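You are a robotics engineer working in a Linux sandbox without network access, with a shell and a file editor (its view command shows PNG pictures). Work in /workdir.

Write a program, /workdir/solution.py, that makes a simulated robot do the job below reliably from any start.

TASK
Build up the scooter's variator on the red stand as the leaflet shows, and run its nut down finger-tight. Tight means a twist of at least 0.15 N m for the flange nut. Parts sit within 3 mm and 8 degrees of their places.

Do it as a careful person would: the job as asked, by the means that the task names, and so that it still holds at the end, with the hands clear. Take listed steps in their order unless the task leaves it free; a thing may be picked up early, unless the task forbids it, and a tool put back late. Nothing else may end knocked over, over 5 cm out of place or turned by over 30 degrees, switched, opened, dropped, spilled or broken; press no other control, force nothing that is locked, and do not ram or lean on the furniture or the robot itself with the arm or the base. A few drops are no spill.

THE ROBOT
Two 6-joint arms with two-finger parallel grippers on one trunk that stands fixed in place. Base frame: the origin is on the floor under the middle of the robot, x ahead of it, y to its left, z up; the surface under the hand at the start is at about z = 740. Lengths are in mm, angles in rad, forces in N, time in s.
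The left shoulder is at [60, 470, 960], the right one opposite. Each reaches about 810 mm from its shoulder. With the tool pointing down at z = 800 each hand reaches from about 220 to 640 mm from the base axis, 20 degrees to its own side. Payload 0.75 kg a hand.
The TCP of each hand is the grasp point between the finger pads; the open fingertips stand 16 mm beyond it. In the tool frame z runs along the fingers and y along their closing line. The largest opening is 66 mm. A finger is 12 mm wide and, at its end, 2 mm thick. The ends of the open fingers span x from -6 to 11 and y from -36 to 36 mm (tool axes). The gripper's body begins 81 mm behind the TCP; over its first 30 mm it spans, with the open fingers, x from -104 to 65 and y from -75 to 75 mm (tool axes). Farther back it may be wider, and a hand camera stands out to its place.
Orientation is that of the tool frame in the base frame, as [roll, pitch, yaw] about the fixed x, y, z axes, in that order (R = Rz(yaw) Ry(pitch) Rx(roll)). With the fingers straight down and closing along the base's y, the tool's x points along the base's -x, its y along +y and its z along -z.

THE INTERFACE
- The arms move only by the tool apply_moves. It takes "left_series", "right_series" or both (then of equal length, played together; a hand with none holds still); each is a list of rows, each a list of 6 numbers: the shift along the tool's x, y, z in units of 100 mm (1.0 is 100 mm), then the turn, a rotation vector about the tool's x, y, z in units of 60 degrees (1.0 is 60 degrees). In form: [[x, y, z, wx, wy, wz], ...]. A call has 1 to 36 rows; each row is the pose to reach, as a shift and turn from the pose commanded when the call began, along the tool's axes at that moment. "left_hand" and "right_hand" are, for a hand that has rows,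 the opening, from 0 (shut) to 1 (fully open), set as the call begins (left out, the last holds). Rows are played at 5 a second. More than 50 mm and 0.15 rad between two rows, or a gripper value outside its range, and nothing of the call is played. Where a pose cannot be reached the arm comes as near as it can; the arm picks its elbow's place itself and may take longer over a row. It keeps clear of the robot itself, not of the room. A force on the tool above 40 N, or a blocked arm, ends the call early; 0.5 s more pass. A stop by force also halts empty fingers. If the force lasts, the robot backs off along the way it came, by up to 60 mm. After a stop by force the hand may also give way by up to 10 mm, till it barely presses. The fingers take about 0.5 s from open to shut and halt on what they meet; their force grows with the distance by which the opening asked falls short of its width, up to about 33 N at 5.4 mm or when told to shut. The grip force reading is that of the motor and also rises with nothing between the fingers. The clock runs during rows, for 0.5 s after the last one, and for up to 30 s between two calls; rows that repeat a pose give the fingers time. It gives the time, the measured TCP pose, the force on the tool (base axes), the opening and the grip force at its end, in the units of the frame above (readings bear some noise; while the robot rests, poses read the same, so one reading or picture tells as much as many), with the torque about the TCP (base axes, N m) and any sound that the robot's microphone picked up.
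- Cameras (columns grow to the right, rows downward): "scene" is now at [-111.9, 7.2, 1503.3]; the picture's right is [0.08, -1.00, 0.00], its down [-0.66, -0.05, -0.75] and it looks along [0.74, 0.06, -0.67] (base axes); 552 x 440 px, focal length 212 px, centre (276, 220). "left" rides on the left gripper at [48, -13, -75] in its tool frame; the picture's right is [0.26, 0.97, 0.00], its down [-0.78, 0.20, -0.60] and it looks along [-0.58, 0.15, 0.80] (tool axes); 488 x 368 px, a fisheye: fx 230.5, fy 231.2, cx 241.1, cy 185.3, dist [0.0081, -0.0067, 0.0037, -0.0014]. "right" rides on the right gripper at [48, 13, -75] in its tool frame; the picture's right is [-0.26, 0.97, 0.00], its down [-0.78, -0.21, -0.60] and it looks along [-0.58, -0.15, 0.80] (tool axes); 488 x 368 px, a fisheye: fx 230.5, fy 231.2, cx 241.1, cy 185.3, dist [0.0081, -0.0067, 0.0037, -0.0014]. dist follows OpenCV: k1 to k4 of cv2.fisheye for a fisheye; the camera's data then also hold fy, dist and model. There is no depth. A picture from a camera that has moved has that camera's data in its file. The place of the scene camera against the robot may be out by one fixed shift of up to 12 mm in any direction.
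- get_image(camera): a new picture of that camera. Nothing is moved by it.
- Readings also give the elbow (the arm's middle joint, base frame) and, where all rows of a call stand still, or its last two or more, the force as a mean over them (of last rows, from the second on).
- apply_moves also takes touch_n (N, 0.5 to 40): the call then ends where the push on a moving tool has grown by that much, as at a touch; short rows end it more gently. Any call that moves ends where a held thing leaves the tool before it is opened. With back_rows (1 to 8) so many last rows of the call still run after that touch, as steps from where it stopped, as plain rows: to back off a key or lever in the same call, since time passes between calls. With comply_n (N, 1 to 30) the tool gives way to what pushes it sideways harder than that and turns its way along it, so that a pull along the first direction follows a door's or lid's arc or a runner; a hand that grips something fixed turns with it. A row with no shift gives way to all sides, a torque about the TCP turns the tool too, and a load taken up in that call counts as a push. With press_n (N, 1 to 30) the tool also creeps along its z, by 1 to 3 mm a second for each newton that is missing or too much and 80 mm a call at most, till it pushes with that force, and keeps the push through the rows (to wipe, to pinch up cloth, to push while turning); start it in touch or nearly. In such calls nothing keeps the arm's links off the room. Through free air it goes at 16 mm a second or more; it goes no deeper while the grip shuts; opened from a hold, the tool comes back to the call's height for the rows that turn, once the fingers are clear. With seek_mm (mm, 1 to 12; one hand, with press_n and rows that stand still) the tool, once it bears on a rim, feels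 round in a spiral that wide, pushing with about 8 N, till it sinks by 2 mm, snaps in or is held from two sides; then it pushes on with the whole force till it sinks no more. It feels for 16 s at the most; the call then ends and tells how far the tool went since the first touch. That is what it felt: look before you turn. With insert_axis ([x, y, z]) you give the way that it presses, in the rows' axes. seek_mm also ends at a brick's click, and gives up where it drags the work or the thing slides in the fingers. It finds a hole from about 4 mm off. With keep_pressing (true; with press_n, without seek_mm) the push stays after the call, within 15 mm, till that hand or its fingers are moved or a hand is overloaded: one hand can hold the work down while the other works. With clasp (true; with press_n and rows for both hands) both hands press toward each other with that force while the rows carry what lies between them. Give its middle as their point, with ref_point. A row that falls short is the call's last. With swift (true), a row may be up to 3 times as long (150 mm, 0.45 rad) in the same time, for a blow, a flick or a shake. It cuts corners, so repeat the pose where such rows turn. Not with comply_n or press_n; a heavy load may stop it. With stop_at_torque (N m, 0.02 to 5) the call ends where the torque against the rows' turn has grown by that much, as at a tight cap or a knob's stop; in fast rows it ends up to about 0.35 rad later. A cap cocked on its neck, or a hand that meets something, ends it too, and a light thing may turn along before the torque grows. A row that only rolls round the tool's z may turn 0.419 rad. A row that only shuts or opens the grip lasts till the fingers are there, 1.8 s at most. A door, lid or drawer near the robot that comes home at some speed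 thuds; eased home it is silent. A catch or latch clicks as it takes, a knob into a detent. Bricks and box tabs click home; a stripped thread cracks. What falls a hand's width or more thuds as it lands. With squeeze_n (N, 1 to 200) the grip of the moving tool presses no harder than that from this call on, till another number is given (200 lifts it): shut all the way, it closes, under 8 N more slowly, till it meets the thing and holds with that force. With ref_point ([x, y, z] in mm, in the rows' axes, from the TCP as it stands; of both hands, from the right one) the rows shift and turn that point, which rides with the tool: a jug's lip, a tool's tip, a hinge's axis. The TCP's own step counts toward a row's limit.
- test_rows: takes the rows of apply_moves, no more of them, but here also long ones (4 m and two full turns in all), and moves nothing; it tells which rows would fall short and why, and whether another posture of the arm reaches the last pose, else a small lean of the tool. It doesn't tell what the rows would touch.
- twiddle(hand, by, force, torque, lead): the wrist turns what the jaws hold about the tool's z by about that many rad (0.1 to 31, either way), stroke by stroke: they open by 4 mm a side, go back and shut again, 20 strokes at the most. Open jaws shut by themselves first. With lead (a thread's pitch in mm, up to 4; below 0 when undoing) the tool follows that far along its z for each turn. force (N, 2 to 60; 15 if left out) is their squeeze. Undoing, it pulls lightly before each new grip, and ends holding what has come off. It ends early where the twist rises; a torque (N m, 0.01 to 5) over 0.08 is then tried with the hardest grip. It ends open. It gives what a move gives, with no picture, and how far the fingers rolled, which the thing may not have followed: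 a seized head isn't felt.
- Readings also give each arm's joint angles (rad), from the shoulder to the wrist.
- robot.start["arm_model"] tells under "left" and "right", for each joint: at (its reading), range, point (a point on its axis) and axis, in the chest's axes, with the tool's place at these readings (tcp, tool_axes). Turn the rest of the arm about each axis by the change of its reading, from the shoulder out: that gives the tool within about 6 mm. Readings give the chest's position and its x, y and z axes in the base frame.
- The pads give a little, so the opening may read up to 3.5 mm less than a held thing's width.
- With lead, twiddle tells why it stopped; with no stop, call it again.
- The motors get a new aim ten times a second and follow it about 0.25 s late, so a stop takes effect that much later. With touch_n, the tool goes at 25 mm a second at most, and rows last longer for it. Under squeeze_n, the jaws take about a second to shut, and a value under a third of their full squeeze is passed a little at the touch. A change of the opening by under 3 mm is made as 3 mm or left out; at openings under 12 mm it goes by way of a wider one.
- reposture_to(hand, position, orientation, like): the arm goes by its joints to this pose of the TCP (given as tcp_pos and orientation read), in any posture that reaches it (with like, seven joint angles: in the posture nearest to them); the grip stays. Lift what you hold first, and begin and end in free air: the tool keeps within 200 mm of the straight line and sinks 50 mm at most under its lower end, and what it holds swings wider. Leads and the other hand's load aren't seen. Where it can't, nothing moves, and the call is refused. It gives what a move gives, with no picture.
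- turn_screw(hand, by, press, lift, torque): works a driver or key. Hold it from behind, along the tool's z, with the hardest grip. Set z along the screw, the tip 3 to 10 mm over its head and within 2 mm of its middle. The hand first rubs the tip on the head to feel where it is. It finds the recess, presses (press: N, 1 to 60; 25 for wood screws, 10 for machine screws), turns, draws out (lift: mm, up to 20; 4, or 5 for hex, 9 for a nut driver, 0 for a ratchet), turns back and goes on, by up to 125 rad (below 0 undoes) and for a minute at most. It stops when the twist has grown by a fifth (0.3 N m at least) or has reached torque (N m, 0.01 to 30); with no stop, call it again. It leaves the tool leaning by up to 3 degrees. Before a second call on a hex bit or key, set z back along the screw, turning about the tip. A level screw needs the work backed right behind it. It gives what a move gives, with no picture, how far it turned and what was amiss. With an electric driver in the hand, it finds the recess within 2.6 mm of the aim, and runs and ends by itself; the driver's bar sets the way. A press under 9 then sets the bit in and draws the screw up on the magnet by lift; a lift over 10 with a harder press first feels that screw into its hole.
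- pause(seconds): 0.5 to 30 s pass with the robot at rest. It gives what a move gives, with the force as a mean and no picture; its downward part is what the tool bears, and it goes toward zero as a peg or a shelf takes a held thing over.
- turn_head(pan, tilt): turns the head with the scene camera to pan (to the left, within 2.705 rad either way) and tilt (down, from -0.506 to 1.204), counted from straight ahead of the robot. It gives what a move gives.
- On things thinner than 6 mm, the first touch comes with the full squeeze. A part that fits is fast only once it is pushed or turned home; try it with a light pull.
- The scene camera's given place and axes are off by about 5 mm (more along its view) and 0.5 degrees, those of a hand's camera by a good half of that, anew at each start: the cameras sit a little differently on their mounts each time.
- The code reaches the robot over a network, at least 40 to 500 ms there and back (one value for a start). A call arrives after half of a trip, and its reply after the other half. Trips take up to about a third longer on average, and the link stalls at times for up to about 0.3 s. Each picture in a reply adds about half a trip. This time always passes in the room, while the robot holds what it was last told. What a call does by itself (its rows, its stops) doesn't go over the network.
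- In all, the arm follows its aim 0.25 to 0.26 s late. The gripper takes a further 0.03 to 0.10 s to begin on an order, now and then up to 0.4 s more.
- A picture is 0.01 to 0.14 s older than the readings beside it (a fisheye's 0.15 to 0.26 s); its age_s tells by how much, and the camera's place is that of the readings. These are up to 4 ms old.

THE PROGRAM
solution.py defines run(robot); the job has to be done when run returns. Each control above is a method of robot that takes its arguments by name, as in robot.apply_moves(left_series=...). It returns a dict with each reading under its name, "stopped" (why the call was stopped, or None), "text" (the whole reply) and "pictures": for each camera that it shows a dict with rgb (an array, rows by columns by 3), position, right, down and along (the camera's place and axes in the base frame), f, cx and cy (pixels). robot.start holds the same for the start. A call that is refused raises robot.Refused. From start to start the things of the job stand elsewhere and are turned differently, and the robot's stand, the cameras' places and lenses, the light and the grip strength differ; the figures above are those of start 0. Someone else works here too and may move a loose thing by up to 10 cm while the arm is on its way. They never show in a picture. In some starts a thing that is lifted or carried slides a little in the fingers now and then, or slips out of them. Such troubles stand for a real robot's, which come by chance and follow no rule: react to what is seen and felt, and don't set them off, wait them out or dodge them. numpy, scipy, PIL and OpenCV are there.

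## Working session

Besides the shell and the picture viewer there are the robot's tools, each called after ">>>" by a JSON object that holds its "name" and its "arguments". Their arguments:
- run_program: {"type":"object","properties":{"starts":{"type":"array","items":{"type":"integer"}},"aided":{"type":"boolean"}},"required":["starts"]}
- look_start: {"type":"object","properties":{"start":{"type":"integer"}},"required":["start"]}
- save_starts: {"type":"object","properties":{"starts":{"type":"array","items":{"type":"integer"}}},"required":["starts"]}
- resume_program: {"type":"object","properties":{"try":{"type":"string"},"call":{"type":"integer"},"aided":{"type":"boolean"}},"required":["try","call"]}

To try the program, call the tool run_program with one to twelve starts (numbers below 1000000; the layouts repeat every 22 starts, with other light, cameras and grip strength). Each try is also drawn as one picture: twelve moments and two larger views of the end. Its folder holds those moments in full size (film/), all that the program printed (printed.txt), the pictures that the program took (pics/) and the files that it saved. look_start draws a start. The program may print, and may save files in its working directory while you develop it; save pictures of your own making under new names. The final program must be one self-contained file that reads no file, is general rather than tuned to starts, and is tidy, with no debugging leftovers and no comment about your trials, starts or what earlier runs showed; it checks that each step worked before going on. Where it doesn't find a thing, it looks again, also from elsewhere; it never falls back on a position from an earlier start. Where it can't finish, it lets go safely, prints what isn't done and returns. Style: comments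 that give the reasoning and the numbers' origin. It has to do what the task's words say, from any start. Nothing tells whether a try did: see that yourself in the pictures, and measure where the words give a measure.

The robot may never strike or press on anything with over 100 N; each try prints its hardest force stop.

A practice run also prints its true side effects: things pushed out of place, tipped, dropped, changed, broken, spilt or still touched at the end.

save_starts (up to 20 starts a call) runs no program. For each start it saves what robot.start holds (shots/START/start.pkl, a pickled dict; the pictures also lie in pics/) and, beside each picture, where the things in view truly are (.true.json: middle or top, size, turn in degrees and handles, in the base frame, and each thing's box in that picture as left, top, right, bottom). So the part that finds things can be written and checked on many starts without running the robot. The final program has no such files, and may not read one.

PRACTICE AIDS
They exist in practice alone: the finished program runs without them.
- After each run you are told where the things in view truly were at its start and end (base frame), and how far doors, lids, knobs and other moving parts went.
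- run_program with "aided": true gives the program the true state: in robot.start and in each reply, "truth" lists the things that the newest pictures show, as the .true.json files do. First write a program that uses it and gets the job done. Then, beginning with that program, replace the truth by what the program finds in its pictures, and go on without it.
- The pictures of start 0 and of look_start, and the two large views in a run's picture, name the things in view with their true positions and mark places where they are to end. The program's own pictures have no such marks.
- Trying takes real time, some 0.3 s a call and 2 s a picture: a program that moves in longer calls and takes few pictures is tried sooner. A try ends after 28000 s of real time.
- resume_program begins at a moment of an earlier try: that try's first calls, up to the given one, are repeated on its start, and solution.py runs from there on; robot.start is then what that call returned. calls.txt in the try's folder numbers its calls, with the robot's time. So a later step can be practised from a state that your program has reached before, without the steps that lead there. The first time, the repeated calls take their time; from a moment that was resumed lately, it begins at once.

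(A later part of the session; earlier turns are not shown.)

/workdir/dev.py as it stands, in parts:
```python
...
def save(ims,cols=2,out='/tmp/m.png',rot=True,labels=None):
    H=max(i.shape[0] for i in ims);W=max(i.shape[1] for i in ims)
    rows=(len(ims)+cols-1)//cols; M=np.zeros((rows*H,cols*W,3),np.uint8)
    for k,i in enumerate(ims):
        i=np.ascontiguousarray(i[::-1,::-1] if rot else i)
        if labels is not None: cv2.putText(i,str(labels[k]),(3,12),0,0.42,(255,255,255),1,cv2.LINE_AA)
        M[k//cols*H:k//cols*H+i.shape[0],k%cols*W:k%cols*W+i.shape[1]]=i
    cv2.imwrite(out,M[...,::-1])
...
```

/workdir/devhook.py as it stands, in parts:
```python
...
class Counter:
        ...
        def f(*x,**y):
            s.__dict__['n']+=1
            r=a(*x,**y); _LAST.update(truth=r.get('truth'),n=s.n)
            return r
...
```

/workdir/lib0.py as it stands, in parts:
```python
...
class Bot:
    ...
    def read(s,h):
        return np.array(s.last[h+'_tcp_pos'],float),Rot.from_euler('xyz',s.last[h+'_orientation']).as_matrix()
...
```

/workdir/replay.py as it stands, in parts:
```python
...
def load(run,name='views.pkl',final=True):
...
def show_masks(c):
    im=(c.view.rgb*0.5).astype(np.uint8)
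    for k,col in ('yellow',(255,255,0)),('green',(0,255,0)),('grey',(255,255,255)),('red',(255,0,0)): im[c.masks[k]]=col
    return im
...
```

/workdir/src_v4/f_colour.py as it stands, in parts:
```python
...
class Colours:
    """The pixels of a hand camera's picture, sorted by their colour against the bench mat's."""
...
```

```bash
cd /workdir; python3 brief.py 026_start110 026_start115 026_start117 | cut -c1-170; python3 brief.py 026_start116 | head -30 | cut -c1-170; grep -n "plate" runs/026_start116/printed.txt | head -24 | cut -c1-220
```

```text
===== 026_start110 249
12 calibrated [-0.1  0.2 -0.   1.2 -0.3  1.8  0.1 -1.1 -0.3 -0.2 -0.1  0.9 -0.1  1.7  2.2 -0.8] rms 2.25 6
32 goal [335.  18.] [335.  18.] blocking []
33 drag left [335.  18.] lean 10
119 no roller is in sight
248 the variator is built and its nut is tight
plans b2 r17 r19 r15 r32 r67 r15 p5 s2 s4 s9 n2
===== 026_start115 276
14 calibrated [-0.   0.  -0.   1.1 -0.3  0.4 -0.2 -2.2 -0.  -0.  -0.   0.4  0.   1.  -0.4 -0.9] rms 3.11 6
32 goal [335.  18.] [335.  18.] blocking []
33 drag left [335.  18.] lean 30
131 no roller is in sight
141 hold 85 w 18.3 0.83 0.89 63 (1.1 -0.3 -1.4 | -0.2 10.7 -0.1)
275 the variator is built and its nut is tight
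plans b1 r14 r12 r23 r32 r103 r15 r95 r12 p5 s11 s5 s27 s9 n2
===== 026_start117 300
33 goal [335.  18.] [335.   2.] blocking [(None, array([430.,  33., 748.]))]
42 goal [335.  18.] [335.   2.] blocking []
43 drag right [335.   2.] lean 5
53 goal [335.  18.] [335.  18.] blocking []
54 drag left [335.  18.] lean 0
165 left arm stopped: stopped in row 6 (left hand): the held thing left the tool; the commanded pose is now the measured one
299 the variator is built and its nut is tight
plans s184 b1 r13 r12 r80 r12 r19 r81 r16 r27 p6 s119 s2 s12 s91 s7 n1
===== 026_start116 294
13 calibrated [ 0.1 -0.2  0.2  1.1  0.7 -1.2  0.1 -1.1  0.1  0.2  0.1 -0.3  0.2 -0.4 -1.7 -0. ] rms 2.1 6
34 goal [335.  18.] [335.  18.] blocking []
35 drag left [335.  18.] lean 10
45 forgetting yellow [503.2 239.7 757. ] in view 20
49 left arm stopped: stopped in row 8 (left hand): the held thing left the tool; the commanded pose is now the measured one
50 the boss is not in the fingers as planned
65 forgetting yellow [ 464.9 -203.1  757. ] in view 30
66 forgetting yellow [ 442.7 -179.   757. ] in view 30
67 forgetting yellow [ 473.1 -177.1  757. ] in view 31
96 forgetting yellow [ 617.8 -184.4  757. ] in view 47
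97 arrived (-4.4 -1.7 -18.1 | -1.0 1.4 0.2)
98 examine 48 [('roller', '0.03', '[591.7 -113.7 759.0 | z 0.10 -1.00 0.00 yaw -175.4]'), ('nut', '0.03', '[590.1 -117.4 762.3 | z 0.96 -0.13 0.27 yaw 82.4]')]
99 forgetting yellow [ 607.7 -108.4  757. ] in view 48
100 forgetting yellow [632.3 159.1 757. ] in view 51
104 forgetting yellow [ 631.6 -106.6  757. ] in view 53
147 examine 80 [('roller', '0.21', '[622.4 -113.3 763.2 | z 0.82 -0.01 0.58 yaw 160.3]'), ('roller', '0.17', '[620.7 -102.1 764.7 | z 0.89 0.09 0.45 yaw -161.4]')]
170 no roller is in sight
174 forgetting yellow [633.5 157.  757. ] in view 100
176 forgetting yellow [ 593.8 -282.   748. ] in view 111
177 forgetting yellow [ 539.  -291.1  748. ] in view 111
179 forgetting yellow [ 547.1 -227.7  748. ] in view 113
180 forgetting yellow [ 499.9 -280.6  748. ] in view 113
181 forgetting yellow [ 568.  -237.1  748. ] in view 113
186 forgetting yellow [ 582.9 -259.8  748. ] in view 114
187 forgetting yellow [ 620.7 -280.6  748. ] in view 115
208 no plate is in sight
216 no plate is in sight
227 forgetting yellow [572.9 -94.4 757. ] in view 153
229 no plate is in sight
27:   plate [511.5 -102.4 761.4 | z -0.01 0.21 0.98 yaw -56.0] 0.81 0.69 [0.33, 0.46, 0.52, 0.56, 0.56, 0.59, 0.62]
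28:   plate [511.3 -102.3 761.6 | z -0.01 0.21 0.98 yaw -176.7] 0.81 0.69 [0.34, 0.47, 0.52, 0.55, 0.56, 0.59, 0.62]
33:[('plate', [512.0, -102.0, 761.0]), ('boss', [512.0, 186.0, 767.0]), ('yellow', [433.0, -141.0, 757.0]), ('yellow', [623.0, -153.0, 757.0]), ('yellow', [608.0, -213.0, 757.0]), ('yellow', [465.0, -203.0, 757.0]), ('ye
176:[('plate', [512.0, -102.0, 761.0]), ('green', [596.0, 374.0, 757.0]), ('green', [457.0, 209.0, 757.0]), ('green', [545.0, 411.0, 748.0]), ('nut', [610.0, -215.0, 756.0]), ('yellow', [547.0, -228.0, 748.0]), ('yellow'
209:no plate is in sight
214:   plate [512.4 -102.6 761.4 | z 0.00 0.22 0.97 yaw -176.9] 0.62 0.34 [0.41, 0.42, 0.44, 0.47, 0.51, 0.59]
215:   plate [512.5 -102.7 761.2 | z 0.00 0.22 0.97 yaw -176.9] 0.62 0.34 [0.4, 0.41, 0.44, 0.47, 0.51, 0.58]
216:[('green', [596.0, 374.0, 757.0]), ('green', [457.0, 209.0, 757.0]), ('green', [545.0, 411.0, 748.0]), ('nut', [610.0, -215.0, 756.0]), ('yellow', [473.0, -176.0, 757.0]), ('yellow', [624.0, -267.0, 748.0]), ('plate'
217:no plate is in sight
224:   plate [511.1 -101.8 762.5 | z 0.01 0.22 0.98 yaw -176.7] 0.60 0.20 [0.39, 0.47, 0.49, 0.51, 0.53]
225:   plate [511.3 -102.0 762.3 | z 0.00 0.22 0.98 yaw 63.0] 0.60 0.20 [0.4, 0.48, 0.48, 0.5, 0.55]
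226:   plate [511.2 -103.8 759.9 | z 0.02 0.22 0.97 yaw -177.4] 0.78 0.22 [0.39, 0.42, 0.46, 0.47, 0.51, 0.53]
227:   plate [511.2 -103.8 759.9 | z 0.02 0.22 0.97 yaw -177.4] 0.78 0.22 [0.39, 0.41, 0.46, 0.47, 0.51, 0.53]
230:no plate is in sight
236:   plate [512.2 -102.9 761.4 | z -0.00 0.22 0.98 yaw 63.0] 0.61 0.20 [0.43, 0.46, 0.49, 0.55, 0.55]
237:   plate [511.2 -101.2 762.5 | z 0.01 0.23 0.97 yaw -176.9] 0.57 0.20 [0.41, 0.46, 0.5, 0.54, 0.56]
238:   plate [511.8 -102.4 762.0 | z 0.00 0.22 0.98 yaw -176.8] 0.62 0.21 [0.42, 0.47, 0.48, 0.54, 0.56]
239:   plate [512.3 -103.0 761.6 | z -0.00 0.22 0.98 yaw -176.8] 0.60 0.20 [0.43, 0.47, 0.49, 0.54, 0.56]
244:no plate is in sight
250:   plate [512.3 -103.2 760.2 | z -0.00 0.23 0.97 yaw -176.4] 0.84 0.25 [0.43, 0.45, 0.47, 0.5, 0.5, 0.59, 0.63]
251:   plate [512.4 -103.2 760.2 | z -0.00 0.23 0.97 yaw -176.4] 0.84 0.25 [0.43, 0.45, 0.47, 0.5, 0.5, 0.59, 0.63]
252:   plate [511.8 -102.0 762.0 | z 0.00 0.22 0.97 yaw -177.0] 0.62 0.22 [0.43, 0.47, 0.48, 0.51, 0.51, 0.6, 0.63]
253:   plate [511.7 -102.0 762.0 | z 0.00 0.22 0.97 yaw -177.0] 0.62 0.22 [0.43, 0.47, 0.48, 0.5, 0.51, 0.6, 0.63]
256:no plate is in sight
```

```bash
cd /workdir; for d in runs/025_* runs/026_*; do echo $d $(stat -c %y $d/printed.txt | cut -c12-19) $(ls -tr --time-style=+%T -l $d/pics | sed -n '2p;$p' | awk '{print $6}') $(ls -tr --time-style=+%T -l $d/*.ck | sed -n '1p;$p' | awk '{print $6}'); done; stat -c %y solution.py src/k_steps.py
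```

```text
runs/025_start114 11:47:08 00:00:00 00:00:00 11:30:28 11:40:46
runs/025_start122 11:48:54 00:00:00 00:00:00 11:30:12 11:42:59
runs/025_start127 11:46:06 00:00:00 00:00:00 11:30:40 11:39:39
runs/025_start128 11:47:54 00:00:00 00:00:00 11:30:27 11:41:45
runs/026_start110 12:18:56 00:00:00 00:00:00 11:58:35 12:11:48
runs/026_start113 13:05:51 00:00:00 00:00:00 11:58:35 12:15:56
runs/026_start115 12:20:46 00:00:00 00:00:00 11:58:20 12:13:19
runs/026_start116 12:22:11 00:00:00 00:00:00 11:58:41 12:10:53
runs/026_start117 12:20:56 00:00:00 00:00:00 11:58:17 12:13:11
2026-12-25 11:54:32.375942933 +0000
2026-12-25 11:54:32.348181055 +0000
```

```bash
cd /workdir; cat > t40.py <<'E'
exec(open('replay.py').read())
arms,V=load('026_start116')
L=open('runs/026_start116/printed.txt').read().splitlines()
print('\n'.join(l[:150] for l in L[203:212]))
idx=[3,9,30,48,128,129]
ims=[]
for i in idx:
    v=V[i]; c=Colours(v); ims+= [v.rgb.astype(np.uint8), show_masks(c)]; print(i,v.arm.hand,np.round(v.arm.mat,2))
save(ims,cols=4,labels=[i for i in idx for _ in (0,1)])
E
python3 t40.py
```

```text
  seat roller 0.65 0.75 118 [-0.6 -34.8 41.4 | z -1.00 0.02 -0.01 yaw -91.1] (1.1 0.4 0.6 | 0.7 -1.1 0.0)
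  seat roller 0.77 0.91 113 [-30.1 18.0 41.5 | z -0.48 -0.88 0.01 yaw -29.1] (-1.4 -0.3 -0.5 | -1.2 0.8 -0.0)
  seat roller 0.64 0.77 172 [-30.5 -17.4 41.6 | z -0.47 0.88 0.06 yaw -151.7] (1.5 0.6 0.2 | -3.2 -1.7 0.1)
  seat roller 0.68 0.75 163 [0.8 34.8 42.2 | z 1.00 -0.02 -0.03 yaw 88.9] (1.1 1.2 0.8 | 1.6 -1.1 0.0)
  seat roller 0.64 0.72 165 [29.7 -16.4 41.3 | z -0.50 -0.87 -0.05 yaw -29.8] (0.2 0.3 -0.7 | 2.7 0.2 0.0)
no plate is in sight
  stand in 125 right 0.81 620 (0.0 0.0 -0.0 | 0.0 -0.0 -0.0)
calibrated [-1.  -0.1  0.1  1.8 -0.1 -2.6 -0.3  0.3  0.  -0.   0.2 -0.6  1.2 -0.3 -0.3 -1.2] rms 0.82 14
   arrived (1.2 -1.2 -6.0 | 0.4 0.6 0.2)
3 left [ -0.2    0.09 171.46]
9 right [nan nan nan]
30 right [nan nan nan]
48 right [nan nan nan]
128 left [ -0.19   0.09 182.58]
129 left [ -0.18   0.09 178.28]
numpy/_core/fromnumeric.py:3860: RuntimeWarning: Mean of empty slice.
  return _methods._mean(a, axis=axis, dtype=dtype,
numpy/_core/_methods.py:144: RuntimeWarning: invalid value encountered in divide
  ret = ret.dtype.type(ret / rcount)
```

View /tmp/m.png

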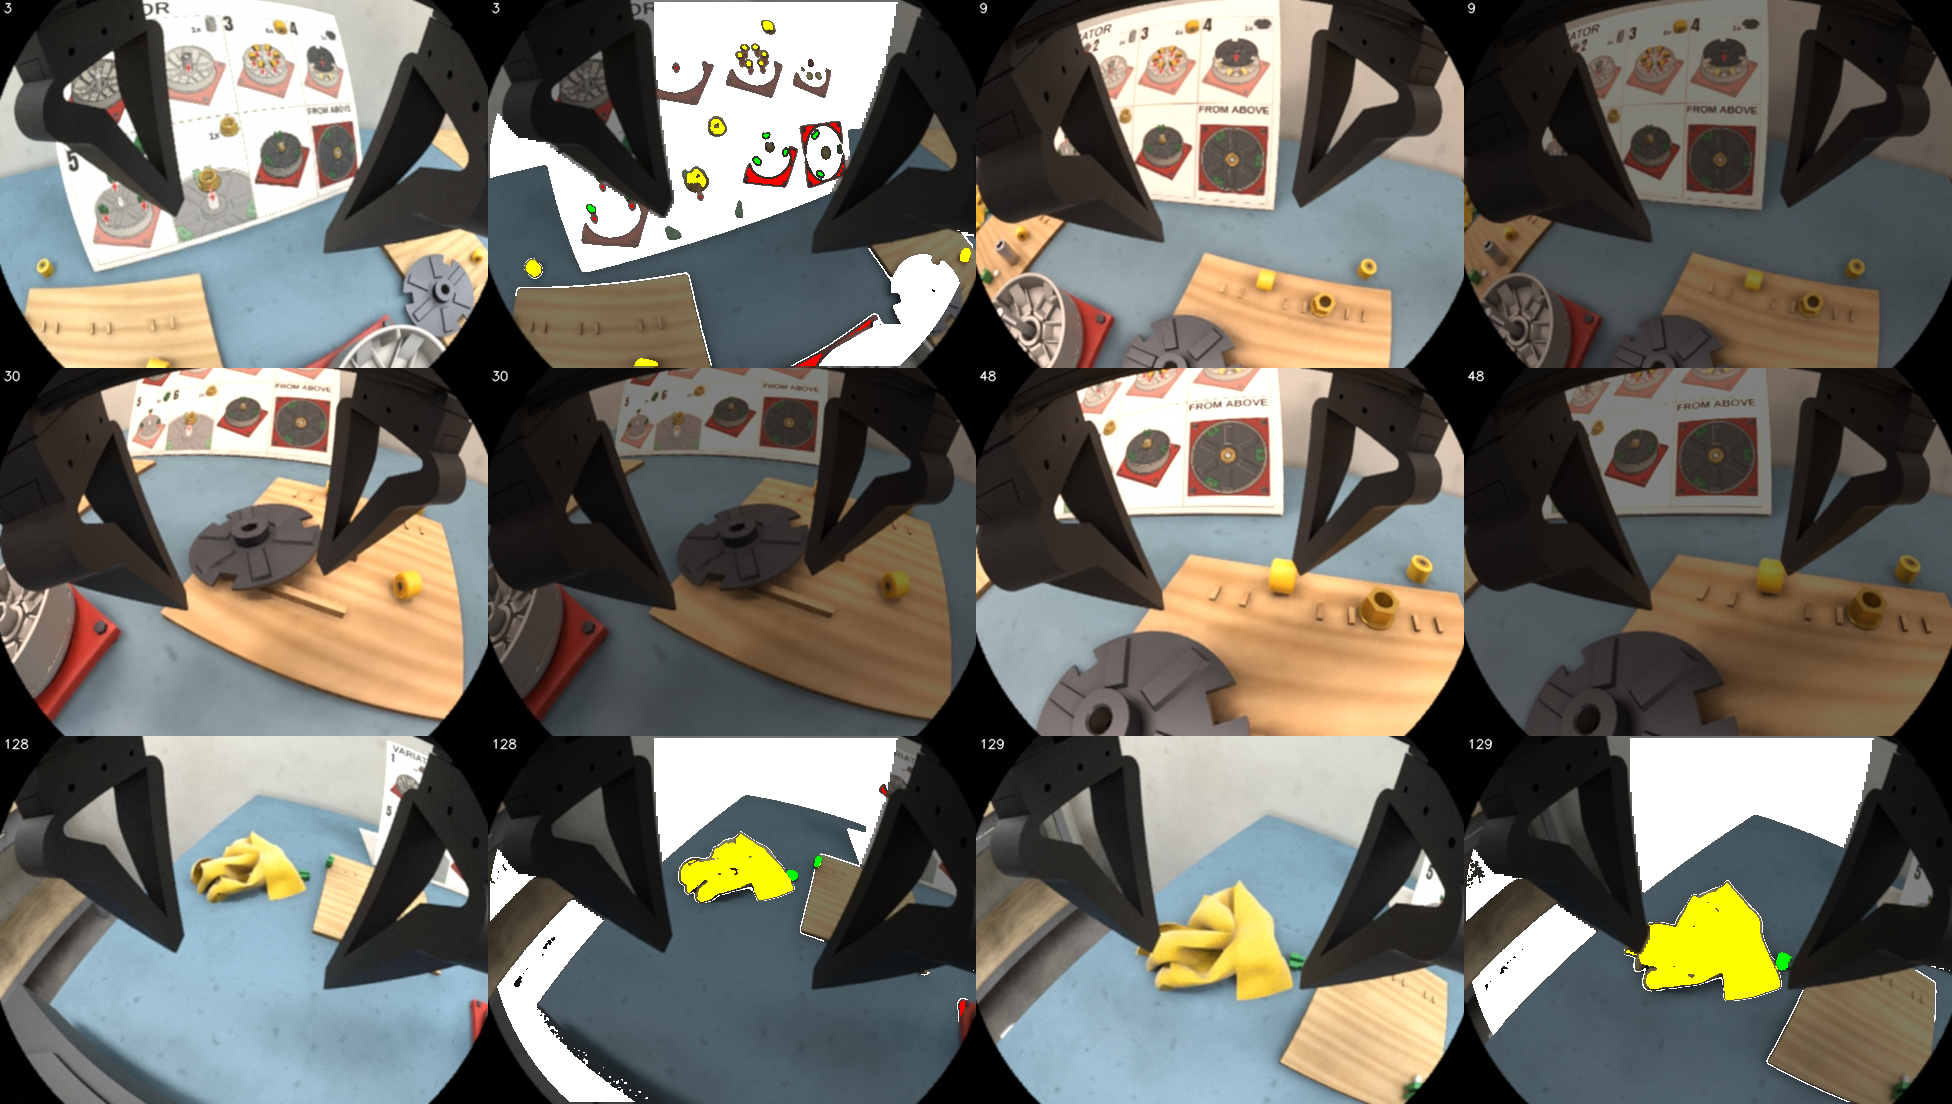

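```bash
cd /workdir; ls -l --time-style=full-iso runs/026_start113 | cut -c24-; ls runs/026_start113/pics | wc -l; tail -40 runs/026_start113/printed.txt | cut -c1-200; tail -5 runs/026_start113/calls.txt | cut -c1-300
```

```text
t 620516 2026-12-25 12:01:48.985681549 +0000 boss1.ck
t  28672 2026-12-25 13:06:03.531472371 +0000 pics
t 620962 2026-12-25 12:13:06.561720883 +0000 plate1.ck
t  49821 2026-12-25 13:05:51.035138606 +0000 printed.txt
t 620508 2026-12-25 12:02:41.707000110 +0000 roller1.ck
t 620487 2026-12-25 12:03:31.527324477 +0000 roller2.ck
t 620466 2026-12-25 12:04:28.735004021 +0000 roller3.ck
t 620445 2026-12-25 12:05:30.384584453 +0000 roller4.ck
t 620049 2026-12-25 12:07:26.145749033 +0000 roller5.ck
t 620028 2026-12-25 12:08:27.472292348 +0000 roller6.ck
t 621144 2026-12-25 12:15:56.121524556 +0000 slide0.ck
t 116727 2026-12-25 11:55:58.323764540 +0000 solution.py
t 619316 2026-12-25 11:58:35.870964510 +0000 survey.ck
708
   arrived (-2.1 0.2 -8.2 | 0.6 0.9 -0.1)
   arrived (11.6 -0.6 -13.9 | 2.7 -2.5 -1.6)
   arrived (-6.7 7.7 -12.9 | 1.0 1.1 0.2)
   arrived (-13.8 -9.9 -8.2 | 0.2 0.9 -0.4)
   arrived (-11.1 -8.8 -6.3 | -0.8 0.3 0.1)
   arrived (1.7 7.4 -2.5 | 2.8 -3.0 0.6)
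[('green', [643.0, 278.0, 757.0]), ('nut', [505.0, -281.0, 756.0]), ('yellow', [508.0, 232.0, 757.0]), ('green', [513.0, 230.0, 757.0]), ('green', [300.0, 42.0, 778.0])]
  examine 317 [('slide', '0.17', '[295.2 47.0 807.1 | z -0.52 0.49 0.70 yaw 140.1]'), ('slide', '0.16', '[292.8 49.9 813.2 | z 0.81 0.59 0.05 yaw 123.1]')]
  examine 318 [('slide', '0.15', '[287.4 37.1 807.6 | z -0.17 -0.98 -0.08 yaw 165.3]'), ('slide', '0.13', '[287.5 37.0 807.8 | z -0.17 -0.98 -0.09 yaw -14.7]')]
  examine 319 [('slide', '0.11', '[300.2 52.6 804.1 | z 0.93 0.36 -0.07 yaw 115.2]'), ('slide', '0.10', '[296.6 45.3 803.9 | z 0.01 -0.03 -1.00 yaw 141.0]')]
  examine 320 [('slide', '0.18', '[294.5 48.8 808.9 | z 0.79 0.61 -0.02 yaw 128.8]'), ('slide', '0.17', '[294.3 49.3 810.3 | z -0.73 -0.68 -0.06 yaw 129.7]')]
  examine 321 [('slide', '0.14', '[287.2 36.9 808.0 | z -0.17 -0.98 -0.09 yaw 165.3]'), ('slide', '0.13', '[294.4 48.8 808.9 | z 0.79 0.61 -0.02 yaw 129.0]')]
  examine 322 [('slide', '0.11', '[300.6 53.1 805.7 | z 0.93 0.36 -0.08 yaw 116.3]'), ('slide', '0.10', '[294.2 48.8 809.0 | z 0.79 0.62 -0.03 yaw 130.2]')]
  examine 323 [('slide', '0.18', '[295.1 46.3 806.1 | z 0.64 0.77 0.00 yaw -39.5]'), ('slide', '0.17', '[293.0 49.5 812.6 | z 0.83 0.55 -0.01 yaw 124.2]')]
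  examine 324 [('slide', '0.13', '[294.7 46.6 807.2 | z 0.64 0.77 0.00 yaw -39.9]'), ('slide', '0.12', '[288.6 38.7 809.3 | z -0.66 0.74 -0.13 yaw -131.6]')]
  examine 325 [('slide', '0.11', '[296.5 46.4 805.1 | z 0.01 -0.02 -1.00 yaw 143.6]'), ('slide', '0.10', '[300.8 52.0 804.3 | z 0.93 0.37 -0.07 yaw 115.9]')]
  examine 326 [('slide', '0.21', '[296.4 46.2 805.2 | z 0.70 0.71 -0.02 yaw -44.7]'), ('slide', '0.18', '[293.9 49.1 809.7 | z -0.71 -0.70 0.02 yaw 135.6]')]
  examine 327 [('slide', '0.15', '[295.8 47.0 806.3 | z 0.68 0.74 -0.04 yaw -42.6]'), ('slide', '0.13', '[292.1 38.8 799.8 | z -0.17 -0.99 0.00 yaw 179.8]')]
  examine 328 [('slide', '0.15', '[298.8 51.5 806.3 | z 0.01 -0.02 -1.00 yaw 134.7]'), ('slide', '0.12', '[295.7 47.6 807.7 | z 0.64 0.77 -0.04 yaw -39.8]')]
  examine 329 [('slide', '0.16', '[295.1 46.1 805.9 | z 0.66 0.75 -0.00 yaw -41.3]'), ('slide', '0.16', '[296.3 45.9 804.8 | z 0.02 -0.05 -1.00 yaw 140.1]')]
  examine 330 [('slide', '0.12', '[294.7 46.5 806.8 | z 0.64 0.77 0.01 yaw -40.0]'), ('slide', '0.11', '[290.1 36.6 807.1 | z -0.17 -0.98 -0.08 yaw -5.3]')]
  examine 331 [('slide', '0.11', '[300.4 52.2 803.8 | z 0.93 0.36 -0.07 yaw 115.7]'), ('slide', '0.10', '[294.2 46.8 807.4 | z 0.66 0.75 -0.01 yaw -41.6]')]
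  examine 332 [('slide', '0.16', '[294.3 48.6 809.7 | z 0.78 0.62 -0.02 yaw 129.5]'), ('slide', '0.15', '[296.7 45.9 805.0 | z 0.00 -0.05 -1.00 yaw 138.9]')]
  examine 333 [('slide', '0.14', '[294.3 45.9 808.2 | z 0.69 0.73 -0.03 yaw -43.4]'), ('slide', '0.12', '[294.5 48.3 809.2 | z 0.77 0.64 -0.04 yaw 131.8]')]
  examine 334 [('slide', '0.11', '[294.2 46.1 808.7 | z 0.68 0.73 -0.02 yaw -42.6]'), ('slide', '0.11', '[300.5 52.3 804.6 | z 0.93 0.36 -0.07 yaw 115.1]')]
  examine 335 [('slide', '0.18', '[295.4 46.2 805.5 | z 0.62 0.78 -0.01 yaw -38.4]'), ('slide', '0.16', '[293.6 49.8 811.4 | z 0.80 0.60 0.01 yaw 126.7]')]
  examine 336 [('slide', '0.13', '[287.6 37.1 806.9 | z -0.18 -0.98 -0.11 yaw 163.4]'), ('slide', '0.13', '[295.6 45.3 804.7 | z 0.04 -0.07 -1.00 yaw 141.0]')]
  examine 337 [('slide', '0.12', '[295.6 45.3 804.5 | z 0.05 -0.10 -0.99 yaw 141.1]'), ('slide', '0.10', '[295.2 46.5 806.4 | z 0.64 0.77 -0.04 yaw -39.5]')]
  examine 338 [('slide', '0.18', '[294.5 48.6 808.9 | z 0.79 0.62 -0.02 yaw 129.6]'), ('slide', '0.17', '[295.2 46.0 805.8 | z 0.64 0.77 -0.01 yaw -39.9]')]
  examine 339 [('slide', '0.12', '[288.6 38.8 808.4 | z -0.64 0.76 -0.11 yaw -133.7]'), ('slide', '0.12', '[295.6 45.3 805.3 | z 0.03 -0.04 -1.00 yaw 141.4]')]
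  examine 340 [('slide', '0.10', '[295.6 46.0 804.6 | z 0.61 0.79 -0.00 yaw -37.7]'), ('slide', '0.10', '[295.4 45.4 805.7 | z 0.04 -0.03 -1.00 yaw 141.9]')]
  examine 341 [('slide', '0.19', '[294.0 48.1 807.3 | z -0.65 -0.76 0.08 yaw 143.4]'), ('slide', '0.17', '[296.7 46.3 805.5 | z 0.65 0.76 -0.04 yaw -40.4]')]
  examine 342 [('slide', '0.14', '[294.1 47.7 806.4 | z -0.64 -0.76 0.09 yaw 144.5]'), ('slide', '0.14', '[292.5 38.7 801.2 | z -0.16 -0.99 0.01 yaw -9.7]')]
  examine 343 [('slide', '0.14', '[299.0 51.3 806.3 | z 0.00 -0.06 -1.00 yaw 136.1]'), ('slide', '0.14', '[296.5 45.1 800.3 | z -0.69 0.72 -0.10 yaw 169.2]')]
  examine 344 [('slide', '0.17', '[292.5 50.3 813.8 | z 0.83 0.55 0.01 yaw 122.8]'), ('slide', '0.17', '[296.2 46.0 805.1 | z 0.03 -0.05 -1.00 yaw 139.8]')]
  examine 345 [('slide', '0.13', '[287.6 37.2 807.2 | z -0.17 -0.98 -0.09 yaw -15.1]'), ('slide', '0.12', '[288.0 37.3 806.2 | z -0.19 -0.98 -0.10 yaw 162.9]')]
  examine 346 [('slide', '0.11', '[296.2 46.8 804.7 | z 0.04 -0.04 -1.00 yaw 145.0]'), ('slide', '0.11', '[300.3 52.1 803.4 | z 0.93 0.36 -0.06 yaw 114.8]')]
  examine 347 [('slide', '0.17', '[296.2 45.5 804.6 | z 0.64 0.76 -0.02 yaw -40.0]'), ('slide', '0.16', '[294.0 49.2 812.3 | z -0.69 -0.72 0.01 yaw 137.1]')]
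  examine 348 [('slide', '0.13', '[287.5 37.3 806.8 | z -0.17 -0.98 -0.09 yaw 165.4]'), ('slide', '0.12', '[296.2 45.4 804.2 | z 0.63 0.77 -0.02 yaw -39.1]')]
  examine 349 [('slide', '0.10', '[296.3 45.5 804.0 | z 0.62 0.78 -0.02 yaw -38.2]'), ('slide', '0.10', '[300.7 52.4 804.5 | z 0.93 0.36 -0.08 yaw 116.6]')]tail: cannot open 'runs/026_start113/calls.txt' for reading: No such file or directory
```

```bash
cd /workdir; grep -n "CHECKPOINT" runs/026_start113/printed.txt | tail -3; awk '/CHECKPOINT plate1/{f=1} f' runs/026_start113/printed.txt | cut -c1-190 | head -48; echo ...; awk '/CHECKPOINT slide0/{f=1} f' runs/026_start113/printed.txt | grep -v "examine" | cut -c1-150 | head -60
```

```text
163:CHECKPOINT roller6 call 291 cpu 61
210:CHECKPOINT plate1 call 382 cpu 95
245:CHECKPOINT slide0 call 452 cpu 113
CHECKPOINT plate1 call 382 cpu 95
  examine 111 [('slide', '0.34', '[488.8 400.9 750.4 | z 0.26 0.96 0.05 yaw 161.0]'), ('slide', '0.32', '[492.8 399.7 748.5 | z -0.66 0.32 -0.68 yaw -22.4]')]
  examine 112 [('slide', '0.65', '[490.2 400.4 746.8 | z 0.36 0.93 0.01 yaw 13.0]'), ('slide', '0.30', '[491.9 405.3 743.1 | z 0.29 0.74 0.61 yaw 68.6]')]
plan slide cost 212 ('left', 20, 'lean 41', 32, False, '')
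  pre-grasp 113 0.71 (1.3 1.9 -0.3 | -1.2 2.4 0.5)
  at grasp (-1.0 -0.5 -0.8 | -0.2 0.2 -0.2)
  hold 114 w 19.2 0.74 0.83 108 (-0.6 0.3 -0.1 | 0.3 -1.0 -0.6)
  hold 115 w 19.2 0.74 0.89 107 (-0.1 0.1 0.2 | -0.1 0.1 -0.2)
   press 2 (0.4 -0.2 -3.6 | 0.1 -0.1 -0.1) [-4.6, 7.1, 7.9]
  laid [336.7 222.9 746.0 | z 0.77 0.64 -0.00 yaw -76.3] foot 739.9 lean 39
  examine 116 [('slide', '0.67', '[333.7 220.9 746.0 | z 0.79 0.62 0.01 yaw 9.4]'), ('slide', '0.53', '[333.7 220.9 746.1 | z 0.78 0.62 0.02 yaw -159.1]')]
plan slide cost 102 ('left', 20, 'lean 34', 32, False, '')
  pre-grasp 117 0.73 (-1.3 -0.9 -0.0 | 0.6 1.9 -1.0)
  at grasp (0.5 0.4 -0.6 | -0.2 0.2 0.1)
  hold 118 w 19.2 0.76 0.79 88 (-0.5 0.3 -0.5 | 0.1 -1.4 -0.2)
  hold 119 w 19.2 0.64 0.71 86 (-0.4 0.1 0.4 | 0.4 -1.3 -0.4)
   press 2 (0.3 -0.0 -2.6 | 0.1 0.0 0.1) [-4.7, 8.0, 9.0]
  laid [333.8 270.9 750.3 | z 0.00 0.00 1.00 yaw 60.6] foot 741.0 lean 52
  examine 120 [('slide', '0.85', '[332.5 269.0 748.3 | z 0.01 0.02 1.00 yaw 59.9]'), ('slide', '0.72', '[332.4 269.1 748.6 | z 0.01 0.00 1.00 yaw -119.8]')]
plan slide cost 3 ('left', 20, 'lean 1', 32, True, '')
  pre-grasp 121 0.67 (0.2 -0.2 0.8 | 1.0 -0.1 -0.6)
  at grasp (0.2 1.1 -0.0 | -0.2 0.1 0.1)
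  hold 122 w 19.2 0.75 0.86 113 (0.1 0.3 -0.1 | -0.6 -0.4 -0.2)
  hold 123 w 19.2 0.63 0.69 114 (0.1 0.0 0.2 | -0.1 -1.0 -0.3)
  stand in 123 left 0.69 329 (0.0 -0.0 0.1 | 0.1 -0.3 -0.0)
  feel (0, 0) over (0.1 0.3 12.7 | 0.0 0.3 0.0) then (0.0 0.4 -0.5 | 0.1 -0.1 -0.2) top 9.0 [2.4, -3.8, 3.8]
   press 10 (2.5 -2.1 -16.9 | -0.5 -0.5 0.3) [1.7, -4.0, 16.9]
  down (2.6 -1.7 -17.3 | -0.4 -0.6 0.1) [1.7, -4.0, 16.9]
  stand in 124 left 0.76 394 (-0.5 0.1 -0.3 | 0.1 0.1 -0.4)
  stand in 125 left 0.77 453 (0.8 -0.2 -0.4 | 0.0 -0.4 0.3)
  seat slide 0.11 0.29 207 [-25.4 -43.6 56.8 | z 0.05 0.02 1.00 yaw -122.0] (0.4 -0.2 -0.5 | -1.7 -2.7 -2.0)
  stand in 126 left 0.76 201 (0.3 -0.5 0.0 | 0.1 0.2 -0.1)
  stand in 127 left 0.72 223 (-0.8 -0.0 -0.5 | 0.3 0.0 0.1)
  seat slide 0.19 0.41 393 [-25.2 -43.7 56.6 | z 0.05 0.02 1.00 yaw -122.6] (0.4 -0.0 -0.7 | -1.9 -2.7 -2.6)
a slide does not sit well
CHECKPOINT slide0 call 452 cpu 113
  examine 128 [('slide', '0.17', '[295.7 45.4 805.7 | z 0.62 0.78 0.01 yaw -38.5]'), ('slide', '0.16', '[296.5 45.7 804.6 | z 0.03 -0.00 -1.00 yaw 141.0]')]
  examine 129 [('slide', '0.12', '[295.9 45.1 804.9 | z 0.62 0.78 0.02 yaw -38.7]'), ('slide', '0.12', '[286.3 40.7 805.9 | z -0.68 -0.73 -0.04 yaw 136.8]')]
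  examine 130 [('slide', '0.10', '[296.7 45.6 803.6 | z 0.03 0.01 -1.00 yaw 142.0]'), ('slide', '0.10', '[296.0 45.0 804.5 | z 0.63 0.77 0.02 yaw -39.2]')]
  examine 131 [('slide', '0.18', '[296.3 46.0 801.6 | z -0.74 0.68 -0.02 yaw 157.9]'), ('slide', '0.17', '[291.2 51.8 805.3 | z 0.67 0.74 -0.01 yaw 138.1]')]
  examine 132 [('slide', '0.15', '[292.7 39.0 799.2 | z -0.16 -0.99 0.00 yaw -51.3]'), ('slide', '0.15', '[296.7 45.6 800.5 | z -0.72 0.68 -0.11 yaw 155.7]')]
  examine 133 [('slide', '0.15', '[297.1 45.3 799.8 | z -0.67 0.72 -0.16 yaw 159.9]'), ('slide', '0.14', '[299.2 51.3 806.0 | z -0.01 -0.01 -1.00 yaw 135.1]')]
  examine 134 [('slide', '0.18', '[296.3 47.0 805.8 | z -0.64 0.45 0.62 yaw 144.9]'), ('slide', '0.17', '[295.8 48.1 805.3 | z 0.01 -0.02 -1.00 yaw -40.4]')]
  examine 135 [('slide', '0.13', '[295.1 48.4 806.4 | z 0.01 -0.05 -1.00 yaw -42.9]'), ('slide', '0.12', '[295.9 46.6 805.7 | z 0.02 -0.04 -1.00 yaw 143.0]')]
  examine 136 [('slide', '0.12', '[295.3 48.4 806.1 | z 0.03 -0.04 -1.00 yaw -43.7]'), ('slide', '0.12', '[296.1 46.6 805.0 | z 0.02 -0.03 -1.00 yaw 144.5]')]
  examine 137 [('slide', '0.19', '[294.9 46.5 806.3 | z 0.64 0.77 -0.01 yaw -39.5]'), ('slide', '0.16', '[297.9 44.7 801.2 | z -0.57 -0.82 0.04 yaw -71.6]')]
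  examine 138 [('slide', '0.13', '[295.4 45.6 805.4 | z 0.03 -0.04 -1.00 yaw 142.9]'), ('slide', '0.12', '[294.6 46.6 807.2 | z 0.66 0.75 -0.03 yaw -41.4]')]
  examine 139 [('slide', '0.12', '[295.2 45.8 805.4 | z 0.03 -0.05 -1.00 yaw 143.9]'), ('slide', '0.10', '[294.3 46.7 807.4 | z 0.65 0.76 -0.04 yaw -40.8]')]
...
CHECKPOINT slide0 call 452 cpu 113
the slide could not be picked up
  stand in 176 left 0.66 284 (0.0 -0.0 -0.0 | -0.0 -0.0 -0.0)
calibrated [ 1.2 -0.2 -0.  -3.4  1.2 -3.   0.2 -0.5 -0.  -0.   0.1 -0.1  0.5 -1.3  0.7 -1.4] rms 0.62 14
   arrived (-4.9 -7.2 -8.0 | 2.1 -1.1 -0.2)
   arrived (3.7 -5.0 -18.7 | 4.0 -4.2 -0.5)
   short (-5.7 -3.2 -29.4 | 3.0 -0.5 0.6) [ 0.   0.1  2.   0.1  0.9 -0.6] [ 0.1  0.1  2.   0.   1.  -0.5]
   arrived (-4.7 -6.3 -18.1 | 2.8 -1.7 -0.1)
   arrived (-7.1 -4.9 -18.1 | 2.1 -0.8 -0.5)
   arrived (-13.0 0.5 -9.3 | 2.3 0.2 0.7)
   short (-22.9 -17.3 -6.5 | -1.6 2.4 0.1) [ 0.6  0.3  1.7  0.   1.1 -0.5] [ 0.6  0.3  1.6  0.   1.1 -0.5]
   arrived (0.1 0.6 -11.6 | 2.4 -3.0 -0.0)
   arrived (-6.0 -7.0 -5.7 | 1.2 -2.6 1.2)
[('green', [643.0, 278.0, 757.0]), ('nut', [505.0, -281.0, 756.0]), ('yellow', [508.0, 232.0, 757.0]), ('green', [513.0, 230.0, 757.0]), ('green', [29
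   arrived (-1.0 2.1 -8.4 | 0.8 0.5 0.1)
the slide could not be picked up
  stand in 239 left 0.71 306 (0.0 0.0 0.0 | 0.0 -0.0 -0.0)
calibrated [ 1.2 -0.2 -0.  -3.4  1.2 -3.   0.2 -0.5 -0.  -0.1  0.1 -0.1  0.5 -1.3  0.7 -1.4] rms 0.63 15
   arrived (-6.0 -8.9 -7.6 | -0.1 -1.9 0.1)
   arrived (10.3 -1.7 -20.3 | 2.8 -2.3 -1.5)
   arrived (-4.9 0.5 -21.7 | 1.4 0.8 -0.4)
   arrived (-8.6 -7.3 -13.7 | 1.0 0.4 -2.4)
   arrived (-11.9 -8.3 -5.0 | 0.1 -0.2 -2.3)
   arrived (-0.5 4.2 -5.1 | 3.3 -2.9 0.6)
   arrived (-4.8 -7.9 -5.1 | -0.4 -2.1 -1.0)
[('green', [643.0, 278.0, 757.0]), ('nut', [505.0, -281.0, 756.0]), ('yellow', [508.0, 232.0, 757.0]), ('green', [513.0, 230.0, 757.0]), ('green', [29
   arrived (-1.6 1.0 -6.8 | 0.5 0.5 -0.0)
the slide could not be picked up
  stand in 302 left 0.69 287 (-0.0 -0.0 0.0 | -0.0 0.0 0.0)
calibrated [ 1.2 -0.2 -0.  -3.4  1.1 -3.   0.1 -0.5 -0.  -0.1  0.1 -0.1  0.5 -1.3  0.7 -1.4] rms 0.65 16
   arrived (-2.1 0.2 -8.2 | 0.6 0.9 -0.1)
   arrived (11.6 -0.6 -13.9 | 2.7 -2.5 -1.6)
   arrived (-6.7 7.7 -12.9 | 1.0 1.1 0.2)
   arrived (-13.8 -9.9 -8.2 | 0.2 0.9 -0.4)
   arrived (-11.1 -8.8 -6.3 | -0.8 0.3 0.1)
   arrived (1.7 7.4 -2.5 | 2.8 -3.0 0.6)
[('green', [643.0, 278.0, 757.0]), ('nut', [505.0, -281.0, 756.0]), ('yellow', [508.0, 232.0, 757.0]), ('green', [513.0, 230.0, 757.0]), ('green', [30
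```

```bash
cd /workdir; cat > t40.py <<'E'
import glob,cv2,numpy as np
exec(open('dev.py').read())
F=sorted(glob.glob('runs/026_start113/pics/*.png')); F=[f for f in F if not f.split('/')[-1].startswith('000')]
print(len(F),F[120:131])
idx=[105,106,121,122,123,124,125,126,127,128,129,130]
save([cv2.imread(F[i])[...,::-1] for i in idx],cols=4,labels=idx)
E
python3 t40.py; sed -n 163,210p runs/026_start113/printed.txt | cut -c1-170
```

```text
351 ['runs/026_start113/pics/473_left.png', 'runs/026_start113/pics/476_left.png', 'runs/026_start113/pics/484_left.png', 'runs/026_start113/pics/486_left.png', 'runs/026_start113/pics/496_left.png', 'runs/026_start113/pics/498_left.png', 'runs/026_start113/pics/501_left.png', 'runs/026_start113/pics/505_left.png', 'runs/026_start113/pics/507_left.png', 'runs/026_start113/pics/509_left.png', 'runs/026_start113/pics/511_left.png']
CHECKPOINT roller6 call 291 cpu 61
  stand in 81 left 0.80 537 (-0.2 -0.6 -0.2 | 0.1 0.0 -0.0)
  stand in 82 left 0.80 557 (0.5 0.1 -0.1 | 0.1 -0.1 0.1)
  seat roller 0.72 0.84 159 [-28.9 -17.0 41.0 | z 0.50 -0.86 -0.02 yaw 30.3] (0.1 0.0 0.3 | 1.0 0.3 0.0)
  seat roller 0.65 0.74 145 [0.2 -33.9 41.1 | z 1.00 -0.01 0.00 yaw 89.5] (-0.2 0.1 0.2 | -0.2 -0.5 -0.0)
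  seat roller 0.78 0.88 131 [29.2 -16.8 41.3 | z -0.47 -0.88 -0.03 yaw -28.2] (0.0 0.3 -0.1 | 1.9 1.8 0.0)
  seat roller 0.63 0.76 172 [-28.7 17.2 41.1 | z -0.49 -0.87 -0.03 yaw -29.4] (0.2 0.1 -0.6 | 1.5 0.6 -0.0)
  seat roller 0.60 0.72 177 [29.9 16.2 41.4 | z 0.47 -0.88 0.06 yaw 28.1] (0.3 0.4 0.9 | -3.3 -2.0 0.0)
  seat roller 0.62 0.76 110 [0.2 34.6 41.0 | z 1.00 0.00 0.01 yaw 89.8] (0.7 0.4 0.2 | -0.7 -0.2 0.0)
  examine 83 [('plate', '0.85', '[466.7 -147.7 762.6 | z -0.16 0.00 0.99 yaw 26.4]'), ('plate', '0.69', '[466.7 -147.7 762.6 | z -0.16 0.00 0.99 yaw -34.2]')]
  examine 84 [('plate', '0.85', '[466.7 -147.8 762.5 | z -0.16 0.00 0.99 yaw 26.4]'), ('plate', '0.68', '[466.7 -147.8 762.5 | z -0.16 0.00 0.99 yaw 86.2]')]
plan plate cost 6 ('right', 30, 'lean 9', 42, True, '')
  pre-grasp 85 0.85 (-0.6 -0.0 0.1 | 0.2 -0.2 0.0)
  at grasp (-0.9 0.2 0.1 | 0.1 -0.2 0.1)
  hold 86 w 29.0 0.83 0.85 314 (0.1 0.0 -0.1 | 0.0 -0.1 -0.0)
right arm stopped: stopped in row 17 (right hand): the held thing left the tool; the commanded pose is now the measured one
a part has slipped out of the right hand
  stand in 87 right 0.78 613 (0.0 0.0 -0.0 | 0.0 -0.0 -0.0)
calibrated [ 1.2 -0.2 -0.1 -3.4  1.2 -3.   0.2 -0.5 -0.  -0.   0.1 -0.1  0.5 -1.3  0.7 -1.4] rms 0.61 13
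   arrived (0.1 0.8 -14.8 | 0.5 1.4 -0.1)
   arrived (0.1 0.5 -7.8 | 0.3 0.9 0.1)
   arrived (-1.6 -0.8 -8.9 | -0.4 0.7 -0.4)
   plate [396.1 -45.3 744.4 | z 0.13 -0.04 0.99 yaw 80.8] 0.20 0.11 [0.03, 0.04, 0.1]
   plate [397.1 -37.5 759.1 | z 0.08 -0.23 0.97 yaw 31.6] 0.20 0.14 [0.06, 0.11, 0.11]
   plate [402.2 -32.4 761.3 | z 0.31 -0.47 0.83 yaw 128.6] 0.54 0.32 [0.04, 0.13, 0.39]
   plate [402.6 -33.3 762.9 | z 0.34 -0.50 0.80 yaw 128.0] 0.53 0.32 [0.03, 0.15, 0.4]
[('green', [490.0, 402.0, 748.0]), ('green', [643.0, 278.0, 757.0]), ('nut', [505.0, -281.0, 756.0]), ('plate', [403.0, -33.0, 763.0]), ('yellow', [508.0, 232.0, 757.0]),
  examine 102 [('plate', '0.20', '[408.3 -39.7 761.0 | z 0.09 -0.26 0.96 yaw 122.9]'), ('plate', '0.20', '[406.6 -35.7 764.8 | z 0.34 -0.52 0.78 yaw 128.4]')]
  examine 103 [('plate', '0.30', '[401.6 -40.8 769.2 | z 0.34 -0.47 0.81 yaw 128.3]'), ('plate', '0.21', '[397.2 -37.2 760.4 | z -0.08 -0.26 0.96 yaw 5.6]')]
   arrived (-0.4 -0.5 -7.5 | -0.7 0.5 0.3)
  examine 104 [('plate', '0.26', '[401.5 -41.3 770.9 | z 0.33 -0.49 0.81 yaw 128.8]'), ('plate', '0.18', '[397.2 -37.0 760.0 | z -0.09 -0.27 0.96 yaw 5.3]')]
plan plate cost 14 ('right', 30, 'lean 36', 42, True, '')
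  pre-grasp 105 0.32 (-0.6 -4.4 1.8 | -0.7 0.9 1.1)
  at grasp (-0.6 2.2 -7.4 | -0.6 0.2 0.1)
  hold 106 w 28.0 0.20 0.22 315 (-5.2 1.2 -2.1 | 1.1 -2.9 -0.6)
   arrived (-5.4 3.1 -13.3 | -0.7 0.4 0.5)
  hold 107 w 28.0 0.22 0.24 313 (-3.6 -2.7 -3.1 | 1.1 -3.0 0.4)
  stand in 107 right 0.86 91 (0.2 0.5 -0.1 | -0.1 -0.1 -0.0)
  feel (0, 0) over (-0.5 -0.9 33.5 | -0.3 0.1 -0.3) then (0.9 1.4 24.2 | 0.4 -0.2 0.1) top 30.5 [6.7, 11.1, 16.7]
  hold 108 w 27.6 0.21 0.22 310 (-2.7 -1.3 -2.0 | 0.0 -1.2 0.2)
  stand in 108 right 0.89 112 (0.3 0.5 -0.1 | -0.1 0.0 0.1)
  down (3.4 6.6 23.4 | 2.5 -1.4 -0.0) [-4.9, -6.9, 23.0]
   arrived (-4.4 -1.3 5.9 | 4.6 -2.2 0.2)
  stand in 109 right 0.77 256 (-0.6 -0.1 -0.0 | -0.1 0.1 0.1)
   arrived (-3.1 -3.8 -5.4 | 3.1 -1.5 -0.2)
  stand in 110 right 0.88 246 (-0.1 0.1 -0.3 | -0.1 -0.1 0.0)
  seat plate 0.35 0.39 745 [0.9 -0.5 60.9 | z 0.01 -0.01 1.00 yaw 0.1] (0.9 -0.5 1.9 | 0.5 0.4 0.1)
CHECKPOINT plate1 call 382 cpu 95
```

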